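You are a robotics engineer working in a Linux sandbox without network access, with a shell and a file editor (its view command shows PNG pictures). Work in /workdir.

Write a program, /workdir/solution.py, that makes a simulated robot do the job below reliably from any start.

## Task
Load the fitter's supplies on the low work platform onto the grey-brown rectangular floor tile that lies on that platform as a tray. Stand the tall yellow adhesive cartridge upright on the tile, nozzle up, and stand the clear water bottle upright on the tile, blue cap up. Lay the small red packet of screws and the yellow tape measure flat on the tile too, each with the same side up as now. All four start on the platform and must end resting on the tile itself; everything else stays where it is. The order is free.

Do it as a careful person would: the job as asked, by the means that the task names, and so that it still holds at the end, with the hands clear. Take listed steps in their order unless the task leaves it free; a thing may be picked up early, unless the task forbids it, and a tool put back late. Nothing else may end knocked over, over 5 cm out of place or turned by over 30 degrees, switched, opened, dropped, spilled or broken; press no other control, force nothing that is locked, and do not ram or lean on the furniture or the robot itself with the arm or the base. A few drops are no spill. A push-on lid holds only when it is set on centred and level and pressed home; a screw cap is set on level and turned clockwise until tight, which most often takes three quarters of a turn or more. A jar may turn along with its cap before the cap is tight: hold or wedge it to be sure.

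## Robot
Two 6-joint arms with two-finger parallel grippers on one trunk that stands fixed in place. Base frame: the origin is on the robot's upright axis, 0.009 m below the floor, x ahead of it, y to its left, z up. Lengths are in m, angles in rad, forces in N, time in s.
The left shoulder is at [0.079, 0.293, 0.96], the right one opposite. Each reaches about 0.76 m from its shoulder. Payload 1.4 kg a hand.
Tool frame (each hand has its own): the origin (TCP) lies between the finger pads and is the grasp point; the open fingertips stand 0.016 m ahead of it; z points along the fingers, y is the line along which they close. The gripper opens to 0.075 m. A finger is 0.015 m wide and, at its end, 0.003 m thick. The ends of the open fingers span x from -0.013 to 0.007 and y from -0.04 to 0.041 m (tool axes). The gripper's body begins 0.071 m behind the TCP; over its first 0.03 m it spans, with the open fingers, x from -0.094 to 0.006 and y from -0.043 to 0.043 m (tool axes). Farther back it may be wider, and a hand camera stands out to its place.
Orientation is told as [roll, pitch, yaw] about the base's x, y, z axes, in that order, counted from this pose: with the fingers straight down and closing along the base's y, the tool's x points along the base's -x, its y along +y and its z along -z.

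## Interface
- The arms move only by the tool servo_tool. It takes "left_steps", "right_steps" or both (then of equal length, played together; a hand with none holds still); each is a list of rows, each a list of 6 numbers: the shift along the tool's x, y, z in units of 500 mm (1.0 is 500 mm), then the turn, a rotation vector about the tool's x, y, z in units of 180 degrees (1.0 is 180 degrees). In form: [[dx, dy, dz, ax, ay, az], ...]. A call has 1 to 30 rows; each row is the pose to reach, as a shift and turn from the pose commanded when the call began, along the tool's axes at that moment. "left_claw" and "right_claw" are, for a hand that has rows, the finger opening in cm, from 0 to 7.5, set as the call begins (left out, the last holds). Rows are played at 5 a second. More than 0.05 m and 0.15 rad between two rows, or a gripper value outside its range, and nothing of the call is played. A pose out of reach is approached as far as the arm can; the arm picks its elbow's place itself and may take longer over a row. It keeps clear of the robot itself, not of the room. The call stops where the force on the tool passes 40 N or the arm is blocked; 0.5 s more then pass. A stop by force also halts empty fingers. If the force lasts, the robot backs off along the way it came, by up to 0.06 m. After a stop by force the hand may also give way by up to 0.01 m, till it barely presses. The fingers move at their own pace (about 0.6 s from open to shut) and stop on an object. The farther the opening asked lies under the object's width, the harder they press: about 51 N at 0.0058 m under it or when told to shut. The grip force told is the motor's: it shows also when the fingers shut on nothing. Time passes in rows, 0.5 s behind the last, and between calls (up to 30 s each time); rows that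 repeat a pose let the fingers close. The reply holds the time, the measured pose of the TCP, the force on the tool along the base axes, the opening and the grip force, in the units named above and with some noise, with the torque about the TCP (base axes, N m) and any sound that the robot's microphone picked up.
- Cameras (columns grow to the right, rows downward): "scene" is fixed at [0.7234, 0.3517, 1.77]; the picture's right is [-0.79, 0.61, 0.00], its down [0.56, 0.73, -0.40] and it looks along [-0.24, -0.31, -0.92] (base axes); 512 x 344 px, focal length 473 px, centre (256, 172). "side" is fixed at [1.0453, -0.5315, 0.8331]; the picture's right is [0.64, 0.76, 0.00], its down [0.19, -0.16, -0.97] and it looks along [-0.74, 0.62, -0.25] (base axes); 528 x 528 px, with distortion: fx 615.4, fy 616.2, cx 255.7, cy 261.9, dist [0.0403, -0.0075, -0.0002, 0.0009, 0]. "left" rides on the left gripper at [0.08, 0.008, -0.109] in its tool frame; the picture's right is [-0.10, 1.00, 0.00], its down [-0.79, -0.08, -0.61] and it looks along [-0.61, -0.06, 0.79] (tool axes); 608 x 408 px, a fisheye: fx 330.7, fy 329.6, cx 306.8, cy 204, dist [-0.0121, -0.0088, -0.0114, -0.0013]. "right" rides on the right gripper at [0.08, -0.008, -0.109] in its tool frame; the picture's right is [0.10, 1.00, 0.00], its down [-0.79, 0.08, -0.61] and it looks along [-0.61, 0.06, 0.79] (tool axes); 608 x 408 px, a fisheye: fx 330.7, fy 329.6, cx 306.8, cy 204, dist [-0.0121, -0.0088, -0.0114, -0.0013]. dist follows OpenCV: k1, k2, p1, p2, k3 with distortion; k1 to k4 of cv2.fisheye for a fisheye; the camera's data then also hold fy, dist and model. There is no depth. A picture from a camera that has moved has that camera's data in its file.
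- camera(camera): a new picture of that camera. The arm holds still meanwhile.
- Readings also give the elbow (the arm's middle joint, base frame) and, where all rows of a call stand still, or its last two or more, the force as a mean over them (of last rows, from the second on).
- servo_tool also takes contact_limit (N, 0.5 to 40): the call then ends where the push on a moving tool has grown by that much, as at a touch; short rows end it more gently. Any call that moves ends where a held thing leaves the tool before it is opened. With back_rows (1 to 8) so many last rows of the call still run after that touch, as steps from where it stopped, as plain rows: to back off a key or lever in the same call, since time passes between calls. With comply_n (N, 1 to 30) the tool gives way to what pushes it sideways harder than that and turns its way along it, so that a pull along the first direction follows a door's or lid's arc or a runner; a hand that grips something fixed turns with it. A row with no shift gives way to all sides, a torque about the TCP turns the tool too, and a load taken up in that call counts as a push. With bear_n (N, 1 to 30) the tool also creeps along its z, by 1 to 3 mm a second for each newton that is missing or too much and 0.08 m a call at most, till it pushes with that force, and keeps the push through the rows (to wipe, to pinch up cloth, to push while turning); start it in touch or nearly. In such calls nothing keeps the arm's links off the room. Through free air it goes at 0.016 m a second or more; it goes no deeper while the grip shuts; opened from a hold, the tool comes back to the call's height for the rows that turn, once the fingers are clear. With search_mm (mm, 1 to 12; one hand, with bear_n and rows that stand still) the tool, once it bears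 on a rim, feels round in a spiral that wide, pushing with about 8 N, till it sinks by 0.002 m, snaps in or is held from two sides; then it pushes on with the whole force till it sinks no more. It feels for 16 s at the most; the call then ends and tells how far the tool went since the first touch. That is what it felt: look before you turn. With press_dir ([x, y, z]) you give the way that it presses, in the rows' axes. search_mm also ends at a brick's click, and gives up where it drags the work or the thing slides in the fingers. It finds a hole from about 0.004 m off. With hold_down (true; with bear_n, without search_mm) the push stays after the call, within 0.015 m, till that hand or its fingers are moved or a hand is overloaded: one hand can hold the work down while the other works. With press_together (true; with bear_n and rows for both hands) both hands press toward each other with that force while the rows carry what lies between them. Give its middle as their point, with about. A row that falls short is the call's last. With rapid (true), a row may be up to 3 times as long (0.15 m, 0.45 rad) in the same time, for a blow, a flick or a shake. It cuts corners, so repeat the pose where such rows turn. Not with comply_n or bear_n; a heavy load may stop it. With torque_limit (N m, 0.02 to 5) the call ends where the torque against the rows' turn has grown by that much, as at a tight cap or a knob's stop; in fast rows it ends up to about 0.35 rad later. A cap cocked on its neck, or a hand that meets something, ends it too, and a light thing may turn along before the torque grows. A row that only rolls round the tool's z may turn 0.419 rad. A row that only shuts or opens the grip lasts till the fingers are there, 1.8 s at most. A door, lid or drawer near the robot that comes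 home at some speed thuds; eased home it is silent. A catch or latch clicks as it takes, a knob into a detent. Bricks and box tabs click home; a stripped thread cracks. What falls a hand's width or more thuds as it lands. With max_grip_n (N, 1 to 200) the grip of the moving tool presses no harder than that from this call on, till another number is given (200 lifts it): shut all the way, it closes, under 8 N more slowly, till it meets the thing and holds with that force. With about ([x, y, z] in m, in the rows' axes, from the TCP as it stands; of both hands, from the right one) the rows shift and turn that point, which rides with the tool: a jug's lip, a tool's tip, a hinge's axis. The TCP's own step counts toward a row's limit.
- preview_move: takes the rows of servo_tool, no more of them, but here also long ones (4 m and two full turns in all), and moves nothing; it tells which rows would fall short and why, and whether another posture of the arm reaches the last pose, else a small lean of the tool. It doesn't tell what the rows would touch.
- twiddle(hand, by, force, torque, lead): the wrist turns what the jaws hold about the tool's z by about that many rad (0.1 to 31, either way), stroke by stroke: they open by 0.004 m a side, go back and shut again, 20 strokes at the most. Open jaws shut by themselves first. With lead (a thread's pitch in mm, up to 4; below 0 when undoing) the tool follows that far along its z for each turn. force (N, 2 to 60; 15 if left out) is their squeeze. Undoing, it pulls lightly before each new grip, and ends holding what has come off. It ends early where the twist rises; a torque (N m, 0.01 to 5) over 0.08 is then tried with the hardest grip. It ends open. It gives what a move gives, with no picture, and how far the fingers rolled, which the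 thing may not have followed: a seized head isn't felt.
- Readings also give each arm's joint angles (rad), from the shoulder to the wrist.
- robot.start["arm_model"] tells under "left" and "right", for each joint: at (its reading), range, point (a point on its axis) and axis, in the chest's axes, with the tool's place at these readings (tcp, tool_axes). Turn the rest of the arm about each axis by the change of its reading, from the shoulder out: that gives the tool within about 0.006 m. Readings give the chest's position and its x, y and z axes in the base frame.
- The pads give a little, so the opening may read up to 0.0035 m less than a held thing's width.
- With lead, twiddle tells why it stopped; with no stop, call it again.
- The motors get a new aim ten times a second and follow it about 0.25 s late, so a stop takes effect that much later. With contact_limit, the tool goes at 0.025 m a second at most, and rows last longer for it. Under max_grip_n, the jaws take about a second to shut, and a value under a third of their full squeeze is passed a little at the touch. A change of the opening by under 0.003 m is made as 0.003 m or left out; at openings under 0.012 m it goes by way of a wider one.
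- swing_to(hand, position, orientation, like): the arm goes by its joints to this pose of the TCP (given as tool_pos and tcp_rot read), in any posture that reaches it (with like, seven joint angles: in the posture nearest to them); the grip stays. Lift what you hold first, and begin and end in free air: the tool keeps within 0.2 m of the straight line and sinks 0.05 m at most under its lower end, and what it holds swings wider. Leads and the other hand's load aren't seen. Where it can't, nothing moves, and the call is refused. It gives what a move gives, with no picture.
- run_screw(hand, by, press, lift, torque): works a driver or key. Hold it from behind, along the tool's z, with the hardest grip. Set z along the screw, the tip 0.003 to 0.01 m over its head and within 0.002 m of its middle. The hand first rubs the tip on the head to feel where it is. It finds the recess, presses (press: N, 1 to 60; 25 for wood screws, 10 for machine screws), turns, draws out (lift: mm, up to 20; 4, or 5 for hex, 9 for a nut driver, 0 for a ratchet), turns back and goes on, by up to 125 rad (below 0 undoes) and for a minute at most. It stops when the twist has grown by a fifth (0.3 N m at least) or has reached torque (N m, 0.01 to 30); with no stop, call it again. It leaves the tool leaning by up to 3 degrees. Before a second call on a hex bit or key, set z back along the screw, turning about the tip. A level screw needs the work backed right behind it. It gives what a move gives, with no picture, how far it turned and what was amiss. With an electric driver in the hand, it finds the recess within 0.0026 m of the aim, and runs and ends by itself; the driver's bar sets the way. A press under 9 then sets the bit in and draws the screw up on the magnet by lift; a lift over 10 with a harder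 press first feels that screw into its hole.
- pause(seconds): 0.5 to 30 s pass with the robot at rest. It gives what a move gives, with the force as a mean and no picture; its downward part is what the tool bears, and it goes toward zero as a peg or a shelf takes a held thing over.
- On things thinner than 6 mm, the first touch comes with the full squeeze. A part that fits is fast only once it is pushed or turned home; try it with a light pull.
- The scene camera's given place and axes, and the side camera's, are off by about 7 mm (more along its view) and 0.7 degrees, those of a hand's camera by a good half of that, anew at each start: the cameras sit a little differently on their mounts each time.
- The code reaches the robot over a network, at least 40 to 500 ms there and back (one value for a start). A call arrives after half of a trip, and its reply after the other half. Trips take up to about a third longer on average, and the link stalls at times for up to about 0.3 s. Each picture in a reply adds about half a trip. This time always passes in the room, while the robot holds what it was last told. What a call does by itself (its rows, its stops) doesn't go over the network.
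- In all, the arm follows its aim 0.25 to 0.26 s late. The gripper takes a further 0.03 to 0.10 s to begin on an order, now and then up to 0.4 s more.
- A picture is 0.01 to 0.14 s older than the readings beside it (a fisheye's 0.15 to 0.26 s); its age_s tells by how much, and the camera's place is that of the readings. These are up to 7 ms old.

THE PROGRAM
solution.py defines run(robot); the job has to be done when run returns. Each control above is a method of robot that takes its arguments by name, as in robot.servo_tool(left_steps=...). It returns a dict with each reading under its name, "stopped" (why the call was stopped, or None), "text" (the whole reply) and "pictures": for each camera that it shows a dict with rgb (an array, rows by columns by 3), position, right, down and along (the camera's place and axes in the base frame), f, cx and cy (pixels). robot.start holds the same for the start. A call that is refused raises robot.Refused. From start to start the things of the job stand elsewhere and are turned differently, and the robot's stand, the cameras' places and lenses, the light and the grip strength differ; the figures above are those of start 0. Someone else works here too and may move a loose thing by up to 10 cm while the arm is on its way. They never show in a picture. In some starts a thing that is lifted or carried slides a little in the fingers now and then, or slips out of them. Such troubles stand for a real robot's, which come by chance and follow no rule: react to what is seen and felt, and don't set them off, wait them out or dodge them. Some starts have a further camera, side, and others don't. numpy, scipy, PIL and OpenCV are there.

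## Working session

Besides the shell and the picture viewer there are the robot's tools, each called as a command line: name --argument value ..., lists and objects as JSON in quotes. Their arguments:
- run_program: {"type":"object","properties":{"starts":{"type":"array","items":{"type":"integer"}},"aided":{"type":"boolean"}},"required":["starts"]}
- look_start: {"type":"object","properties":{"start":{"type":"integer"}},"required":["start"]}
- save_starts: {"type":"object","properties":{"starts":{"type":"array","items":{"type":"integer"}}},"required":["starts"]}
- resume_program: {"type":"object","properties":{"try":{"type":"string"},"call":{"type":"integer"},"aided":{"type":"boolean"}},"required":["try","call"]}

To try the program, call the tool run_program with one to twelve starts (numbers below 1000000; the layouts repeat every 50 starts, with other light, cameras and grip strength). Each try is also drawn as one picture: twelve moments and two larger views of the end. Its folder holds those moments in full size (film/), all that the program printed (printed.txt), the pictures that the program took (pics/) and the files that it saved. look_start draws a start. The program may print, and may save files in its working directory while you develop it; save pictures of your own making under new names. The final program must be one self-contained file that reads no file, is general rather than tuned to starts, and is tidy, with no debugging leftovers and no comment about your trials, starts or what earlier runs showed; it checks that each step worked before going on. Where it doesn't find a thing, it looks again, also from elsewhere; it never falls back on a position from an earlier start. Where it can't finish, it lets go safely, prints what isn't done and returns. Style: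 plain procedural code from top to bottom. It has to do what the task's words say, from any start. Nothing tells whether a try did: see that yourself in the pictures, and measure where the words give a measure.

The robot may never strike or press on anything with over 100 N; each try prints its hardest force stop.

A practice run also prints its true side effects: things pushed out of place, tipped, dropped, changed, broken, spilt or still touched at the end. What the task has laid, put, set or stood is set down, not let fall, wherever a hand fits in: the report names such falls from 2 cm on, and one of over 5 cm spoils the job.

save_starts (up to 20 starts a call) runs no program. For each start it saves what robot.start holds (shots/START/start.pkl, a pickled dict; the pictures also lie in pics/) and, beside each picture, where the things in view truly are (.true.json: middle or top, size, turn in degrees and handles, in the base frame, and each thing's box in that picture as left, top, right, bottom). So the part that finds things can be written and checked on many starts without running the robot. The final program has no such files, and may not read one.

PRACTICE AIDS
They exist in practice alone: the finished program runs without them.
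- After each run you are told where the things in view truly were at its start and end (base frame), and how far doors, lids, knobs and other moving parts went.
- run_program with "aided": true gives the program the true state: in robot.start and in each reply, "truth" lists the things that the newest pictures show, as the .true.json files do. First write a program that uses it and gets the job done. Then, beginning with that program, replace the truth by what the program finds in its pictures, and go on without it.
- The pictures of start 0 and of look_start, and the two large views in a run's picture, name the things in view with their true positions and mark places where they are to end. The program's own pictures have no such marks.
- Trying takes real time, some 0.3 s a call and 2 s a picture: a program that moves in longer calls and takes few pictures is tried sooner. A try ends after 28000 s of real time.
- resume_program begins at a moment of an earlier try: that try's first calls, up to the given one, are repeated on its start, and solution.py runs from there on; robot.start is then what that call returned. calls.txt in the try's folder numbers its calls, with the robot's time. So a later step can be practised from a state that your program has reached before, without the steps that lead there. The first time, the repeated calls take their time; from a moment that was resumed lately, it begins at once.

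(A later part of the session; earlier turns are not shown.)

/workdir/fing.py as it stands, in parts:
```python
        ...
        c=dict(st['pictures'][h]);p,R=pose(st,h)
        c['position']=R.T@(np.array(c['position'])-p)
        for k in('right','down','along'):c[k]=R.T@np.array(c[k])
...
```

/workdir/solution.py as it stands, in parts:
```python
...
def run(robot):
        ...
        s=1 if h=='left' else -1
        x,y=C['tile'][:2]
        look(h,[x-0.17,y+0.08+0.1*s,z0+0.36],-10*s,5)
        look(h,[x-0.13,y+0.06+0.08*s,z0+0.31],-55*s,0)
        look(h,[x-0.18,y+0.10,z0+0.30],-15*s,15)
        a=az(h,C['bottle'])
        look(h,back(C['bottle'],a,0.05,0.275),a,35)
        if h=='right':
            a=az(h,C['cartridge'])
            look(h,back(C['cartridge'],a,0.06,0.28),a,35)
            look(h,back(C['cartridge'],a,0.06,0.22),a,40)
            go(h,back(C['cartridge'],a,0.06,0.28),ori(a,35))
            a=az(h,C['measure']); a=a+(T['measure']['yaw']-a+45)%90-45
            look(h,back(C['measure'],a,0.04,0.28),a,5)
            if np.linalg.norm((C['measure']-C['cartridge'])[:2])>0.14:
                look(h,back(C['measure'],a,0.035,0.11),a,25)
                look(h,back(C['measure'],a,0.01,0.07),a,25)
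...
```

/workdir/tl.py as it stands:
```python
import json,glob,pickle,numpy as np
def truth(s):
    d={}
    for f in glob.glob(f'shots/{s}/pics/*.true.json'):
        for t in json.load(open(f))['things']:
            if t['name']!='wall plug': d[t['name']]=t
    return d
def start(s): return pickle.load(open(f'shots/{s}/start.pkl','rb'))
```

```bash
cd /workdir; mkdir -p src; cat > src/a_base.py <<'E'
"""Load the cartridge, the bottle, the screw packet and the tape measure onto the tile.

The program surveys the platform with the scene camera and both hand cameras, which also
calibrates the arms. Then it takes one thing after the other: it plans a grasp and a free
place, closes in under the hand camera, carries the thing low and sets it down by touch.
Poses are 4 x 4 matrices in the base frame; lengths are in metres.
"""
import itertools

import cv2
import numpy as np
from scipy import ndimage
from scipy.spatial import cKDTree
from scipy.spatial.transform import Rotation

HANDS = ("right", "left")
SIDE = {"left": 1.0, "right": -1.0}
THINGS = ("tape", "cartridge", "bottle", "packet")
TALL = ("cartridge", "bottle")

# Sizes along each thing's own x, y and z; its origin is the middle of its underside.
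SIZE = {
    "tile": (0.150, 0.260, 0.008),
    "tape": (0.069, 0.069, 0.036),
    "packet": (0.075, 0.050, 0.026),
    "cartridge": (0.047, 0.047, 0.230),
    "bottle": (0.062, 0.062, 0.220),
}
# The part of the room in which the platform is sought: x range, y range and rough height.
WORK_X, WORK_Y, WORK_Z = (0.20, 0.80), (-0.45, 0.50), 0.50

FINGERS_DOWN = np.diag([-1.0, 1.0, -1.0])
FULL_OPENING = 0.075
# A finger's outline as its hand camera sees it: tool x, distance outside the pad, tool z.
FINGER_OUTLINE = np.array([
    [-0.0344, 0.0, -0.0238], [-0.0229, 0.0, -0.0054], [-0.0092, 0.0, 0.0120],
    [-0.0027, 0.0, 0.0158], [0.0060, 0.0, 0.0131], [0.0060, 0.0021, 0.0132],
    [0.0060, 0.0068, -0.0131], [0.0060, 0.0102, -0.0216], [0.0060, 0.0162, -0.0356],
    [0.0060, 0.0217, -0.0491], [0.0060, 0.0229, -0.0539], [0.0060, 0.0225, -0.0678]])


# ---------------------------------------------------------------- geometry

def frame(position, axes=np.eye(3)):
    pose = np.eye(4)
    pose[:3, :3], pose[:3, 3] = axes, position
    return pose


def turn(vector):
    return cv2.Rodrigues(np.array(vector, float))[0]


def upright(position, yaw=0.0):
    return frame(position, turn([0, 0, yaw]))


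def yaw_of(pose):
    """Heading of a thing or a tool, told by its y axis."""
    return np.arctan2(-pose[0, 1], pose[1, 1])


def apply(pose, points):
    return np.asarray(points, float) @ pose[:3, :3].T + pose[:3, 3]


def nudge(pose, change):
    """Shift a pose by change[:3] and turn it about its own origin by change[3:], in base axes."""
    return frame(pose[:3, 3] + change[:3], turn(change[3:]) @ pose[:3, :3])


def shifted(pose, shift):
    return frame(pose[:3, 3] + shift, pose[:3, :3])


def difference(start, end):
    """The change that nudges start into end."""
    twist = Rotation.from_matrix(end[:3, :3] @ start[:3, :3].T).as_rotvec()
    return np.r_[end[:3, 3] - start[:3, 3], twist]


def ramp(value, low, high):
    return np.clip((value - low) / (high - low), 0, 1)


def grid(*ranges):
    return np.stack(np.meshgrid(*ranges, indexing="ij"), -1)


def arc(radius, height, angles):
    angles = np.asarray(angles, float)
    return np.c_[radius * np.cos(angles), radius * np.sin(angles), np.full(len(angles), height)]


def circle(radius, height, count=36):
    return arc(radius, height, np.arange(count) * 2 * np.pi / count)


def corners(length, width, *heights):
    return grid([-length / 2, length / 2], [-width / 2, width / 2], heights).reshape(-1, 3)


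def rounded_square(side, radius, height):
    points = arc(radius, height, (np.arange(32) + 0.5) * np.pi / 16)
    points[:, :2] += np.sign(points[:, :2]) * (side / 2 - radius)
    return points


# ---------------------------------------------------------------- arm kinematics

ARM_BASE = np.array([0.06, 0.30, 0.96])
SHOULDER_OUT, UPPER_ARM, FOREARM, FOREARM_BEND, WRIST_LINK = 0.02, 0.264, 0.2522, 0.2402, 0.074
WRIST_IN_TOOL = np.array([-0.044, 0.0, -0.1663])


def bearing(hand, position):
    """Direction from an arm's base to a place."""
    return np.arctan2(position[1] - SIDE[hand] * ARM_BASE[1], position[0] - ARM_BASE[0])


def posture(hand, tools):
    """Joint places and axes for one or many tool poses, and how far inside its reach the arm is."""
    base = ARM_BASE * [1, SIDE[hand], 1]
    up = np.array([0.0, 0.0, 1.0])
    along = tools[..., :3, 2]
    wrist = tools[..., :3, 3] + tools[..., :3, :3] @ WRIST_IN_TOOL
    out = (wrist - base) * [1, 1, 0]
    out = out / np.linalg.norm(out, axis=-1, keepdims=True)
    across = np.cross(up, out)
    pitch = np.arctan2(-along[..., 2], np.sum(along * out, -1))
    link = out * np.cos(pitch)[..., None] - up * np.sin(pitch)[..., None]
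    shoulder, knuckle = base + SHOULDER_OUT * out, wrist - WRIST_LINK * link
    span = np.linalg.norm(knuckle - shoulder, axis=-1)
    dip = np.arctan2(shoulder[..., 2] - knuckle[..., 2], np.sum((knuckle - shoulder) * out, -1))
    excess = UPPER_ARM ** 2 - FOREARM ** 2
    upper = dip - np.arccos(np.clip((span ** 2 + excess) / (2 * span * UPPER_ARM), -1, 1))
    fore = dip + np.arccos(np.clip((span ** 2 - excess) / (2 * span * FOREARM), -1, 1))
    elbow = shoulder + UPPER_ARM * (out * np.cos(upper)[..., None] - up * np.sin(upper)[..., None])
    swivel = np.cross(link, across)
    roll = np.arccos(np.clip(-np.sum(swivel * tools[..., :3, 0], -1), -1, 1))
    spare_angle = np.min([0.489 - upper, 1.536 - abs(pitch - fore - FOREARM_BEND), 2.059 - roll,
                          3.054 - FOREARM_BEND - fore + upper], axis=0)
    return {"points": [base, shoulder, elbow, knuckle, wrist, wrist],
            "axes": [up, across, across, across, swivel, along],
            "spare": np.minimum(UPPER_ARM + FOREARM - span, 0.1 * spare_angle)}


def error_basis(hand, tool):
    """How an offset in each joint, then a shift of the whole arm, changes the tool's pose."""
    arm = posture(hand, tool)
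    joints = [np.r_[np.cross(axis, tool[:3, 3] - point), axis]
              for point, axis in zip(arm["points"], arm["axes"])]
    return np.c_[np.transpose(joints), np.eye(6)[:, :3]]


E
cat > src/b_vision.py <<'E'
# ---------------------------------------------------------------- pictures

def camera_pose(picture):
    axes = np.transpose([picture["right"], picture["down"], picture["along"]])
    return frame(picture["position"], Rotation.from_matrix(axes).as_matrix())


def white_balance(picture):
    """Channel gains that bring the room's near-grey surfaces to one tint in every camera."""
    rgb = picture["rgb"].reshape(-1, 3).astype(float) + 1
    grey = rgb[(rgb.max(1) < 1.4 * rgb.min(1)) & (rgb.min(1) > 55) & (rgb.max(1) < 240)]
    if len(grey) < 1000:
        return np.ones(3)
    return np.clip([1.08, 1.0, 0.93] / np.median(grey / grey[:, 1:2], axis=0), 0.8, 1.25)


def make_view(picture, gains):
    """A picture with, for each colour, a membership map and a contrast map for finding edges."""
    rgb = (picture["rgb"] * gains).astype(np.float32)
    r, g, b = cv2.split(cv2.GaussianBlur(rgb, (0, 0), 0.8) + 3)
    green, blue = g / r, b / g
    yellow = ramp(green - blue, 0.17, 0.30) * ramp(green, 0.60, 0.68) * ramp(blue, 0.70, 0.58)
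    grey = ramp(b / r, 0.56, 0.70)
    colours = {
        "yellow": (yellow, g - 1.2 * b),
        "disc": (1 - yellow, 1.2 * b - g),
        "red": (ramp(green, 0.60, 0.48) * ramp(blue - green, 0.08, 0.20), r - 1.6 * g),
        "blue": (ramp(b / r, 1.35, 1.9) * ramp(b - r, 8, 20), b - r),
        "grey": (grey * ramp(g, 30, 45), b),
        "wood": ((1 - grey) * ramp(green, 0.92, 0.84), r - b),
        "dark": (ramp(r, 110, 70), -80 * np.log(r + 60)),
    }
    return {"pose": camera_pose(picture), "colours": colours, "light": g,
            "focal": np.array([picture["f"], picture.get("fy", picture["f"])]),
            "centre": np.array([picture["cx"], picture["cy"]]) - 0.5,
            "fisheye": picture.get("model") == "fisheye", "dist": picture.get("dist", [0, 0]),
            "open": np.pad(np.ones(np.subtract(g.shape, 4), np.float32), 2), "edges": {}}


def project(view, points, camera=None):
    camera = view["pose"] if camera is None else camera
    local = (points - camera[:3, 3]) @ camera[:3, :3]
    off_axis = np.hypot(local[..., 0], local[..., 1]) + 1e-12
    if view["fisheye"]:
        radius, terms = np.minimum(np.arctan2(off_axis, local[..., 2]), 1.35), view["dist"][:4]
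    else:
        radius, terms = np.minimum(off_axis / np.maximum(local[..., 2], 1e-6), 1.5), view["dist"][:2]
    radius = radius * (1 + sum(k * radius ** (2 * i + 2) for i, k in enumerate(terms)))
    return local[..., :2] * (radius / off_axis)[..., None] * view["focal"] + view["centre"]


def sample(image, pixels):
    return ndimage.map_coordinates(image, [pixels[..., 1], pixels[..., 0]], order=1, mode="nearest")


def finger_outlines(opening):
    finger = FINGER_OUTLINE + [0, opening / 2, 0]
    return [finger, finger * [1, -1, 1]]


def mask_hand(view, tool, opening):
    """Mark what the hand's own fingers and body cover in its camera's picture."""
    covered = np.zeros(view["open"].shape, np.uint8)
    for finger in finger_outlines(opening):
        outline = np.vstack([finger, finger[-1] - [0.09, 0, 0], finger[0] - [0.05, 0, 0.03]])
        cv2.fillPoly(covered, [project(view, apply(tool, outline)).round().astype(np.int32)], 1)
    covered[int(project(view, apply(tool, [0.006, 0, -0.056]))[1]):] = 1
    view["open"] = view["open"] * (1 - cv2.dilate(covered, np.ones((7, 7), np.uint8)))


# ---------------------------------------------------------------- outlines and fitting

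TAPE_SHELL = np.vstack([rounded_square(*ring) for ring in [
    (0.060, 0.010, 0.001), (0.067, 0.013, 0.007), (0.069, 0.014, 0.018),
    (0.067, 0.013, 0.029), (0.060, 0.010, 0.035)]])
# Convex parts whose silhouettes are traced: colour and corner points.
PARTS = {
    "tile": [("grey", corners(*SIZE["tile"][:2], 0.0, SIZE["tile"][2]))],
    "tape": [("yellow", TAPE_SHELL), ("disc", circle(0.0205, 0.036))],
    "packet": [("red", corners(0.048, 0.046, 0.026))],
    "bottle": [("blue", np.vstack([circle(0.015, 0.206), circle(0.015, 0.220)]))],
}
SLEEVE = (0.0235, 0.008, 0.203)  # the cartridge's yellow sleeve: radius, lower and upper end


def silhouette(vertices, eye):
    """The closed outline of a convex body as seen from eye."""
    rays = vertices - eye
    rays /= np.linalg.norm(rays, axis=1, keepdims=True)
    axes = np.linalg.svd(rays.mean(0)[None])[2]
    flat = rays @ axes[1:].T / np.maximum(abs(rays @ axes[0]), 0.02)[:, None]
    order = cv2.convexHull((1000 * flat).astype(np.float32), returnPoints=False)[:, 0]
    return vertices[np.r_[order, order[0]]]


def outlines(name, eye):
    """Colour and outline of each traced part of a thing; eye is in the thing's frame."""
    if name == "fingers":
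        return [("dark", finger) for finger in finger_outlines(FULL_OPENING)]
    if name != "cartridge":
        return [(colour, silhouette(vertices, eye)) for colour, vertices in PARTS[name]]
    radius, low, high = SLEEVE
    half = np.arccos(min(radius / np.hypot(eye[0], eye[1]), 0.99))
    angles = np.arctan2(eye[1], eye[0]) + np.linspace(-half, half, 13)
    lower = arc(radius, low, angles)
    return [("yellow", np.vstack([lower, arc(radius, high, angles[::-1]), lower[:1]]))]


def hidden(eye, points, others):
    """Which points lie behind one of the tall things, seen from eye."""
    covered = np.zeros(points.shape[:-1], bool)
    for name in TALL:
        if name in others:
            to_thing = np.linalg.inv(others[name])
            start = apply(to_thing, points)
            ray = apply(to_thing, eye) - start
            ends = (np.array([0, SIZE[name][2]]) - start[..., 2:]) / (ray[..., 2:] + 1e-9)
            first, last = np.maximum(ends.min(-1), 0), np.minimum(ends.max(-1), 1)
            nearest = -np.sum(start[..., :2] * ray[..., :2], -1) / (np.sum(ray[..., :2] ** 2, -1) + 1e-12)
            passing = start + np.clip(nearest, first, last)[..., None] * ray
            radius = np.interp(passing[..., 2], *PROFILE[name]) + 0.003
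            covered |= (first < last) & (np.hypot(passing[..., 0], passing[..., 1]) < radius)
    return covered


def trace(view, name, pose, reach, others):
    """Seek a thing's edges within reach pixels of where the pose puts them.

    Gives, for each edge found, the model point, the pixel and the edge's normal; and how many
    outline points were in sight, of how many in all.
    """
    eye = view["pose"][:3, 3]
    others = {other: place for other, place in others.items() if other != name}
    offsets = np.arange(-reach - 2, reach + 2.1, 0.5)
    found, in_sight, total = [], 0, 0
    for colour, outline in outlines(name, apply(np.linalg.inv(pose), eye)):
        drawn = project(view, apply(pose, outline))
        run = np.r_[0, np.cumsum(np.linalg.norm(np.diff(drawn, axis=0), axis=1) + 1e-6)]
        count = int(np.clip(run[-1] / 3, 16, 90))
        stations = (np.arange(count) + 0.5) * run[-1] / count
        model, ahead = (np.transpose([np.interp(at, run, column) for column in outline.T])
                        for at in (stations, stations + 0.01 * run[-1] / count))
        pixels = project(view, apply(pose, model))
        normals = (project(view, apply(pose, ahead)) - pixels)[:, ::-1] * [1, -1]
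        normals *= np.sign(cv2.contourArea(pixels.astype(np.float32), oriented=True))
        normals /= np.linalg.norm(normals, axis=1, keepdims=True) + 1e-12
        lines = pixels[:, None] + offsets[:, None] * normals[:, None]
        member, contrast = (sample(image, lines) for image in view["colours"][colour])
        unmasked = sample(view["open"], lines) > 0.99
        step = contrast[:, 2:-6] - contrast[:, 6:-2]
        merit = step * (0.1 + member[:, :-8]) * unmasked[:, :-8] * unmasked[:, 8:]
        if colour not in ("grey", "dark"):
            merit = merit * (1.3 - member[:, 8:])
        rows, best = np.arange(count), merit.argmax(1)
        around = np.clip(best[:, None] + np.arange(-3, 4), 0, step.shape[1] - 1)
        weight = np.maximum(step[rows[:, None], around], 1e-3) ** 4
        offset = np.sum(weight * offsets[4:-4][around], 1) / weight.sum(1)
        middle = len(offsets) // 2
        visible = unmasked[:, middle - 4] & unmasked[:, middle + 4] & ~hidden(eye, apply(pose, model), others)
        good = visible & (merit[rows, best] > 2.5) & (member[rows, best] > 0.3)
        found.append(np.c_[model, pixels + offset[:, None] * normals, normals][good])
        in_sight, total = in_sight + visible.sum(), total + count
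    return np.vstack(found), in_sight, total


def misfit(view, edges, pose, camera=None):
    """Distance in pixels of each traced edge from the model's outline."""
    return np.sum((project(view, apply(pose, edges[:, :3]), camera) - edges[:, 3:5]) * edges[:, 5:], 1)


def solve(terms, values, spread, scale, rounds=3):
    """Robust least squares. Each term is a residual function and the indices of the values it takes;
    spread is how far from zero each value is expected to lie, scale the size of a good residual."""
    values = values.copy()
    for _ in range(rounds):
        normal, gradient = np.diag(1 / spread ** 2), values / spread ** 2
        for function, indices in terms:
            residual = function(values[indices])
            slopes = np.array([function(values[indices] + 1e-6 * unit) - residual
                               for unit in np.eye(len(indices))]) / 1e-6
            weighted = slopes / (2 * scale ** 2 * (1 + (residual / (2 * scale)) ** 2) ** 2)
            normal[np.ix_(indices, indices)] += weighted @ slopes.T
            gradient[indices] += weighted @ residual
        values -= np.linalg.solve(normal, gradient)
    return values


def fit(views, name, guess, spread, slack, others):
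    """Fit a thing's pose to its edges, from a guess that is within about slack metres of it.

    Gives the pose, the share of the outline in sight that matches, and how much of it is in sight.
    """
    spread = np.array(spread)
    change, pose = np.zeros(6), guess
    for share in (1.0, 0.7, 0.4, 0.2, 0.0):
        terms, reaches = [], []
        for view in views:
            distance = np.linalg.norm(view["pose"][:3, 3] - apply(pose, [0, 0, SIZE.get(name, [0] * 3)[2] / 2]))
            reaches.append(round(np.clip(share * slack * view["focal"][0] / distance, 3, 30)))
            edges = trace(view, name, pose, reaches[-1], others)[0]
            terms.append((lambda c, v=view, e=edges: misfit(v, e, nudge(guess, c)), np.arange(6)))
        change = solve(terms, change, spread, max(reaches) / 4, rounds=2)
        pose = nudge(guess, change)
    matched, in_sight, shown = 0, 0, 0.0
    for view in views:
        edges, seen, total = trace(view, name, pose, 4, others)
        matched += np.sum(abs(misfit(view, edges, pose)) < 2.0)
        in_sight, shown = in_sight + seen, shown + seen / total
    return pose, matched / max(in_sight, 1), shown


E
sed -i 's/^# The part of the room in which/# Heights and radii of the round things.\nPROFILE = {\n    "cartridge": ([0.0, 0.215, 0.216, 0.230], [0.0235, 0.0235, 0.008, 0.008]),\n    "bottle": ([0.0, 0.152, 0.200, 0.220], [0.031, 0.031, 0.015, 0.015]),\n}\n&/' src/a_base.py
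cat > src/c_find.py <<'E'
# ---------------------------------------------------------------- finding things

def find_tile(view, deck):
    """The place where a tile-sized grey patch has wood around it, and how clearly."""
    cell = 0.005
    cells = grid(np.arange(*WORK_X, cell), np.arange(*WORK_Y, cell), [deck + SIZE["tile"][2]])[:, :, 0]
    pixels = project(view, cells)
    unmasked = sample(view["open"], pixels)
    grey, wood = ((sample(view["colours"][colour][0], pixels) - 0.5) * unmasked for colour in ("grey", "wood"))
    offsets = grid(np.arange(-36, 37) * cell, np.arange(-36, 37) * cell)
    best = (-1.0, None)
    for yaw in np.radians(np.arange(-90, 90, 3)):
        outside = (abs(offsets @ turn([0, 0, yaw])[:2, :2]) - np.array(SIZE["tile"][:2]) / 2).max(-1)
        zones = ((grey, outside < -0.02), (grey, abs(outside + 0.012) < 0.008),
                 (2 * wood, abs(outside - 0.012) < 0.008))
        score = sum(cv2.filter2D(image, -1, (zone / zone.sum()).astype(np.float32),
                                 borderType=cv2.BORDER_CONSTANT) for image, zone in zones) / 2
        if score.max() > best[0]:
            best = (score.max(), upright([*cells.reshape(-1, 3)[score.argmax(), :2], deck], yaw))
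    return best[1], best[0]


def marks(name):
    """Points on a standing thing, each set with the colour that it has to show."""
    if name == "tape":
        return [("yellow", circle(0.027, 0.034, 10)), ("disc", circle(0.013, 0.036, 6))]
    if name == "packet":
        return [("red", np.vstack([circle(0.018, 0.026, 10), circle(0.008, 0.026, 4)]))]
    if name == "bottle":
        return [("blue", circle(0.009, 0.214, 6))]
    return [("yellow", np.vstack([circle(0.018, height, 5) for height in (0.02, 0.06, 0.10, 0.14, 0.17)]))]


def candidates(views, name, places, others):
    """The few places of a grid where the pictures show the thing's colours best."""
    score = np.ones(places.shape[:2])
    for colour, points in marks(name):
        points = places[:, :, None] + points
        agreed, seen = 0.0, 0.0
        for view in views:
            pixels = project(view, points)
            in_sight = sample(view["open"], pixels) * ~hidden(view["pose"][:3, 3], points, others)
            agreed = agreed + np.mean(in_sight * sample(view["colours"][colour][0], pixels), -1)
            seen = seen + np.mean(in_sight, -1)
        score *= agreed / (seen + 0.15)
    score = ndimage.gaussian_filter(score, 0.7)
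    peaks = (score == ndimage.maximum_filter(score, 9)) & (score > 0.2)
    return places[peaks][np.argsort(-score[peaks])[:3]]


def card_beside_label(views, pose):
    """How much brighter it is at the ends of the packet's label than at its sides."""
    strips = grid([-0.033, -0.030, 0.030, 0.033], np.linspace(-0.018, 0.018, 7), [0.026]).reshape(2, -1, 3)
    total = 0.0
    for view in views:
        ends, sides = (project(view, apply(pose, points)) for points in (strips, strips[..., [1, 0, 2]]))
        if min(sample(view["open"], pixels).mean() for pixels in (ends, sides)) > 0.7:
            ends, sides = (np.median(sample(view["light"], pixels), 1).min() for pixels in (ends, sides))
            total += np.log(ends / sides)
    return total


def find_thing(views, name, height, others, near=None, radius=0.14):
    """A standing thing's pose, sought over the whole platform or around near; None if it isn't seen."""
    others = {other: place for other, place in others.items() if other != name}
    ranges = (WORK_X, WORK_Y) if near is None else [(at - radius, at + radius) for at in near[:2, 3]]
    places = grid(*(np.arange(*limits, 0.004) for limits in ranges), [height])[:, :, 0]
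    spread = [0.02, 0.02, 0.004, 1e-5, 1e-5, 1e-5 if name in TALL else 0.5]
    best_match, best = 0.55, None
    for place in candidates(views, name, places, others):
        for yaw in [0.0] if name in TALL else np.radians([0, 30, 60]):
            pose, match, shown = fit(views, name, upright(place, yaw), spread, 0.010, others)
            if match > best_match and shown > 0.4 and abs(pose[2, 3] - height) < 0.025:
                best_match, best = match, pose
        if best_match > 0.8:
            break
    if best is not None and name == "packet" and card_beside_label(views, best) < 0:
        best = fit(views, name, nudge(best, [0, 0, 0, 0, 0, np.pi / 2]), spread, 0.003, others)[0]
    return best


E
cat > dev.py <<'E'
import glob,pickle,time,sys
exec(''.join(open(f).read() for f in sorted(glob.glob('/workdir/src/*.py'))))
np.set_printoptions(precision=4,suppress=True,linewidth=170)
NAMES={'grab adhesive cartridge':'cartridge','old floor tile':'tile','water bottle':'bottle','long screws packet':'packet','tape measure':'tape'}
def true_poses(truth):
    out={}
    for t in truth:
        n=NAMES.get(t['name'])
        if n:
            y=t['yaw']+(90 if n in('tile','packet') else 0)
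            out[n]=upright([*t['centre'][:2],t['foot_top_z'][0]],0 if n in TALL else np.radians((y+90)%180-90))
    return out
def read_pose(r,h): return frame(r[h+'_tool_pos'],Rotation.from_euler('xyz',r[h+'_tcp_rot']).as_matrix()@FINGERS_DOWN)
def draw(rgb,view,poses,z=2):
    im=cv2.resize((255*(rgb/255)**0.7).astype(np.uint8),None,fx=z,fy=z,interpolation=cv2.INTER_CUBIC)
    for n,P in poses.items():
        if P is None: continue
        e=trace(view,n,P,4,{k:v for k,v in poses.items() if v is not None})[0]
        for c,o in outlines(n,apply(np.linalg.inv(P),view['pose'][:3,3])):
            o=np.vstack([np.linspace(a,b,8) for a,b in zip(o[:-1],o[1:])])
            cv2.polylines(im,[((project(view,apply(P,o))+.5)*z*8-4).astype(np.int32)],False,(0,255,0),1,cv2.LINE_AA,3)
        for u in e[:,3:5]: cv2.circle(im,tuple(((u+.5)*z).astype(int)),1,(255,0,255),-1)
    return im
def sheet(path,ims,cols):
    h,w=ims[0].shape[:2];ims=[cv2.resize(i,(w,h)) for i in ims]
    while len(ims)%cols: ims.append(ims[0]*0)
    cv2.imwrite(path,np.vstack([np.hstack(ims[i:i+cols]) for i in range(0,len(ims),cols)])[:,:,::-1])
E
cat > an1.py <<'E'
from dev import *
from tl import truth
D=[]
for s,run in [(0,'002')]+[(s,'003') for s in (1,3,4,8,10,13,19)]:
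    L=pickle.load(open(f'runs/{run}_start{s}/log.pkl','rb'));st=L[0][2];TP=true_poses(truth(s).values())
    gains={k:white_balance(p) for k,p in st['pictures'].items()};nom={};mount={}
    for h in HANDS:
        v=make_view(st['pictures'][h],gains[h]);T=read_pose(st,h);nom[h]=np.linalg.inv(T)@v['pose']
        P,m,sh=fit([v],'fingers',T,[.004]*3+[.004]*3,0.009,{});mount[h]=np.linalg.inv(P)@v['pose']
        if m<0.85: print(s,h,'mount',difference(T,P)*1000,m)
    for n,k,r in L:
        if n!='camera' or k['camera'] not in HANDS: continue
        h=k['camera'];pic=r['pictures'][h];v=make_view(pic,gains[h]);TP.update(true_poses(r['truth']))
        T=v['pose']@np.linalg.inv(nom[h]);v['pose']=T@mount[h];mask_hand(v,T,0.075)
        prev=[d for d in D if d['s']==s and d['h']==h]
        if prev: e=prev[0]['e'].copy()
        else:
            P,sc=find_tile(v,TP['tile'][2,3]);c=corners(.15,.26,0.008);u=project(v,apply(P,c))
            e=solve([(lambda e:(project(v,apply(TP['tile'],c),nudge(T,e)@mount[h])-u).ravel(),np.arange(6))],np.zeros(6),np.array([.02]*3+[.3]*3),10,8)
        for reach in (18,14,10,7,5,3,3):
            v['pose']=nudge(T,e)@mount[h]
            E={n:trace(v,n,P,reach,TP)[0] for n,P in TP.items()}
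            f=lambda e:np.concatenate([misfit(v,E[n],TP[n],nudge(T,e)@mount[h]) for n in E])
            e=solve([(f,np.arange(6))],e,np.array([.02]*3+[.1]*3),reach/4)
        v['pose']=nudge(T,e)@mount[h]
        D.append(dict(s=s,h=h,T=T,e=e,v=v,rgb=pic['rgb'],TP=dict(TP),E=E,mount=mount[h]))
        if s in(0,1,8): print(s,h,T[:3,3].round(2),'err',(e[:3]*1000).round(1),np.degrees(e[3:]).round(1),'res %.2f'%np.median(abs(f(e))),[len(x) for x in E.values()])
pickle.dump(D,open('D.pkl','wb'))
sheet('v/a.png',[draw(d['rgb'],d['v'],d['TP'])[:520,100:1116] for d in D if d['s']==8][0:12:2],2)
E
time python3 an1.py
```

```text
0 right mount [-4.4704 -5.3727  0.9406 -7.8566 -0.4561  0.3852] 0.7777777777777778
0 left mount [ 1.8523  1.2254  2.4258 -2.1873 -5.8276  2.6994] 0.7166666666666667
0 right [ 0.42 -0.2   0.8 ] err [-1.2  1.1 -2.6] [-0.4 -2.2 -0.9] res 0.77 [83, 74, 0, 10, 105]
0 right [ 0.42 -0.2   0.7 ] err [ 4.   5.4 -3. ] [-1.3 -0.9 -2.2] res 0.54 [0, 67, 0, 0, 113]
0 right [ 0.42 -0.2   0.7 ] err [ 5.9  2.4 -8.8] [-0.3 -1.8  0.7] res 0.50 [1, 66, 0, 0, 126]
0 right [ 0.4  -0.15  0.8 ] err [ 2.7  3.2 -5.1] [-0.7 -2.5 -0.5] res 0.61 [67, 47, 10, 0, 103]
0 right [ 0.45 -0.15  0.7 ] err [-1.8  2.2 -1.1] [ 0.  -2.5 -0.9] res 0.95 [85, 78, 0, 13, 139]
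0 right [ 0.5  -0.15  0.66] err [-4.7  1.7  2.6] [ 0.1 -2.9 -1.5] res 0.48 [53, 77, 0, 20, 64]
0 right [ 0.55 -0.15  0.6 ] err [-3.1  1.3  6.3] [-0.1 -1.3  0.6] res 0.97 [0, 65, 0, 8, 58]
0 right [ 0.55 -0.15  0.69] err [-7.   5.9  0.8] [-0.2 -1.2 -2.2] res 0.59 [85, 34, 0, 18, 0]
0 right [ 0.42 -0.12  0.62] err [2.8 4.9 3.8] [-2.2 -0.5 -0.8] res 0.94 [52, 72, 0, 0, 140]
0 right [ 0.42 -0.2   0.8 ] err [-2.1  2.9 -2. ] [-0.7 -2.6 -0.8] res 0.71 [84, 73, 0, 9, 105]
0 right [ 0.35 -0.25  0.85] err [ 2.  -0.4 -2.8] [-0.2 -2.2 -0.7] res 0.51 [48, 73, 0, 0, 81]
0 left [0.42 0.1  0.85] err [  5.4  13.9 -16.9] [ 0.1 -0.6 -6.8] res 0.88 [12, 31, 6, 5, 75]
0 left [0.45 0.05 0.85] err [ 1.2 10.7 -2.5] [ 2.3  3.4 -0.8] res 0.51 [46, 84, 0, 15, 85]
0 left [0.5  0.   0.83] err [-3.5 11.1 -8.9] [ 2.7  2.2 -1. ] res 0.51 [0, 70, 0, 0, 67]
0 left [0.45 0.15 0.82] err [1.1 7.1 0.1] [ 1.1  3.3 -1.1] res 0.48 [70, 68, 52, 40, 30]
0 left [0.45 0.15 0.82] err [-1.8  3.4  2.1] [ 0.9  3.6 -1. ] res 0.44 [77, 68, 51, 24, 86]
0 left [0.42 0.1  0.84] err [1.2 8.  0.7] [ 1.6  3.3 -0.4] res 0.39 [72, 51, 45, 22, 62]
1 right mount [-0.7041 -0.8711 -1.0426 -0.7751 -1.3283 -2.5227] 0.7444444444444445
1 left mount [ 3.978  -3.8155  0.0988  1.2831 -1.0312 -0.4587] 0.7166666666666667
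1 right [ 0.41 -0.13  0.86] err [-1.  -8.4 -2.3] [-1.2  2.2 -0.5] res 0.62 [81, 82, 29, 0, 87]
1 right [ 0.45 -0.13  0.81] err [-2.  -8.2 -2.4] [-1.7  1.5 -0.5] res 0.62 [70, 83, 0, 13, 104]
1 right [ 0.4  -0.01  0.8 ] err [ -0.6 -13.1  -5.1] [-2.4  2.  -0.4] res 0.58 [83, 68, 17, 19, 36]
1 right [0.43 0.07 0.78] err [  1.3 -16.9 -10. ] [-2.4  1.7 -0.3] res 0.67 [30, 6, 50, 24, 0]
1 right [ 0.42 -0.03  0.78] err [  1.1  -9.2 -12.1] [-2.4  1.9  0.2] res 0.31 [66, 37, 10, 4, 0]
1 right [ 0.42 -0.03  0.73] err [  4.7  -7.4 -12.8] [-2.5  2.  -0. ] res 0.25 [70, 37, 0, 5, 0]
1 right [ 0.37 -0.13  0.78] err [-1.8 -8.8 -3.5] [-1.1  2.  -0.1] res 0.69 [84, 71, 27, 10, 109]
1 right [ 0.38 -0.13  0.62] err [  7.6 -12.9  -6.8] [-1.2  5.   0.8] res 0.59 [52, 53, 0, 7, 149]
1 right [ 0.4  -0.14  0.57] err [  4.2 -10.1  -6.2] [-1.1  5.4  0.5] res 0.63 [41, 48, 0, 3, 162]
1 left [0.41 0.07 0.87] err [-2.8 -2.9  1.4] [ 0.6 -1.5 -0.2] res 0.42 [73, 75, 38, 6, 80]
1 left [0.45 0.03 0.81] err [-0.  -0.5 -0.3] [ 0.6 -1.4 -0. ] res 0.47 [77, 72, 51, 32, 83]
1 left [ 0.4  -0.01  0.8 ] err [-2.1 -1.  -1.9] [ 0.4 -1.5 -0.3] res 0.63 [80, 54, 46, 3, 100]
1 left [0.41 0.12 0.77] err [-3.2 -0.1  1.7] [ 0.5 -1.4 -0.2] res 0.58 [82, 36, 49, 24, 83]
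1 left [0.49 0.14 0.79] err [-2.5 -1.   1.6] [ 0.4 -1.4 -0.4] res 0.51 [60, 45, 58, 41, 82]
3 left mount [-0.9609 -4.0915  0.6628  0.1281 -1.8454  2.7622] 0.6833333333333333
8 right mount [ 5.358   1.8197 -1.7721 -2.7326 -3.1557  2.3251] 0.7611111111111111
8 left mount [-0.1955 -0.8377 -3.1195  0.8159 -1.1658  2.8766] 0.7333333333333333
8 right [ 0.38 -0.13  0.86] err [ 1.2 -4.1  1.3] [-2.4  0.8  7.6] res 0.59 [69, 90, 28, 20, 67]
8 right [ 0.42 -0.14  0.81] err [ 6.1 -3.2  1.4] [-1.7  0.8  7.6] res 0.49 [80, 83, 0, 21, 56]
8 right [ 0.37 -0.02  0.8 ] err [ 4.1 -8.7 -2.3] [-3.7  0.6  6.9] res 0.67 [42, 90, 40, 26, 0]
8 right [0.37 0.07 0.78] err [ 15.4 -25.4 -12. ] [6.4 5.2 5.9] res 0.88 [0, 9, 47, 6, 0]
8 right [ 0.31 -0.08  0.78] err [ 7.4 -5.7 -6.7] [-5.  -1.8  6.8] res 0.72 [63, 54, 25, 0, 0]
8 right [ 0.31 -0.08  0.72] err [ 5.7 -7.4 -6. ] [-5.3 -3.1  5.5] res 0.63 [70, 54, 28, 0, 0]
8 right [ 0.34 -0.21  0.78] err [-0.6 -2.6  0.1] [-2.1  0.6  7.7] res 0.68 [76, 70, 25, 15, 107]
8 right [ 0.35 -0.21  0.61] err [ 8.2 -7.8 -4. ] [-3.5  2.7  8.7] res 0.96 [46, 52, 0, 7, 147]
8 right [ 0.38 -0.2   0.58] err [ 6.  -4.6 -4.2] [-4.1  3.2  8.4] res 0.83 [31, 46, 0, 4, 158]
8 left [0.38 0.06 0.86] err [-4.2 -9.1  2.4] [-2.9 -2.8 -1.9] res 0.52 [63, 85, 40, 15, 64]
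8 left [0.42 0.03 0.81] err [-2.8 -6.7 -1.9] [-3.3 -2.7 -1.6] res 0.51 [83, 86, 0, 23, 49]
8 left [ 0.37 -0.01  0.8 ] err [-5.4 -9.5  1.6] [-2.8 -2.2 -1.9] res 0.51 [45, 79, 49, 18, 93]
8 left [0.35 0.13 0.77] err [-4.1 -6.   9.9] [-1.5 -3.7 -2.5] res 0.61 [69, 43, 50, 9, 29]
8 left [0.43 0.14 0.78] err [-2.4 -5.8  3.1] [-2.3 -3.8 -2.4] res 0.57 [83, 71, 59, 44, 18]
10 left mount [-1.4933  2.4568 -1.6047 10.3619  2.9325 -1.4888] 0.8166666666666667
13 right mount [-5.7405 -0.8718  7.48   -4.6079 -7.5001  3.232 ] 0.7833333333333333
13 left mount [ 1.6764 -3.3847  5.0933  6.15    0.9861  0.6343] 0.7444444444444445
19 right mount [ 2.2402 -1.9479 -6.2699 -3.9356 -2.314  -1.6159] 0.8
19 left mount [ 0.5133 -6.1295  2.3961 -0.8079  0.1207  2.6126] 0.7722222222222223
real	0m19.037s
user	0m15.442s
sys	0m3.512s
```

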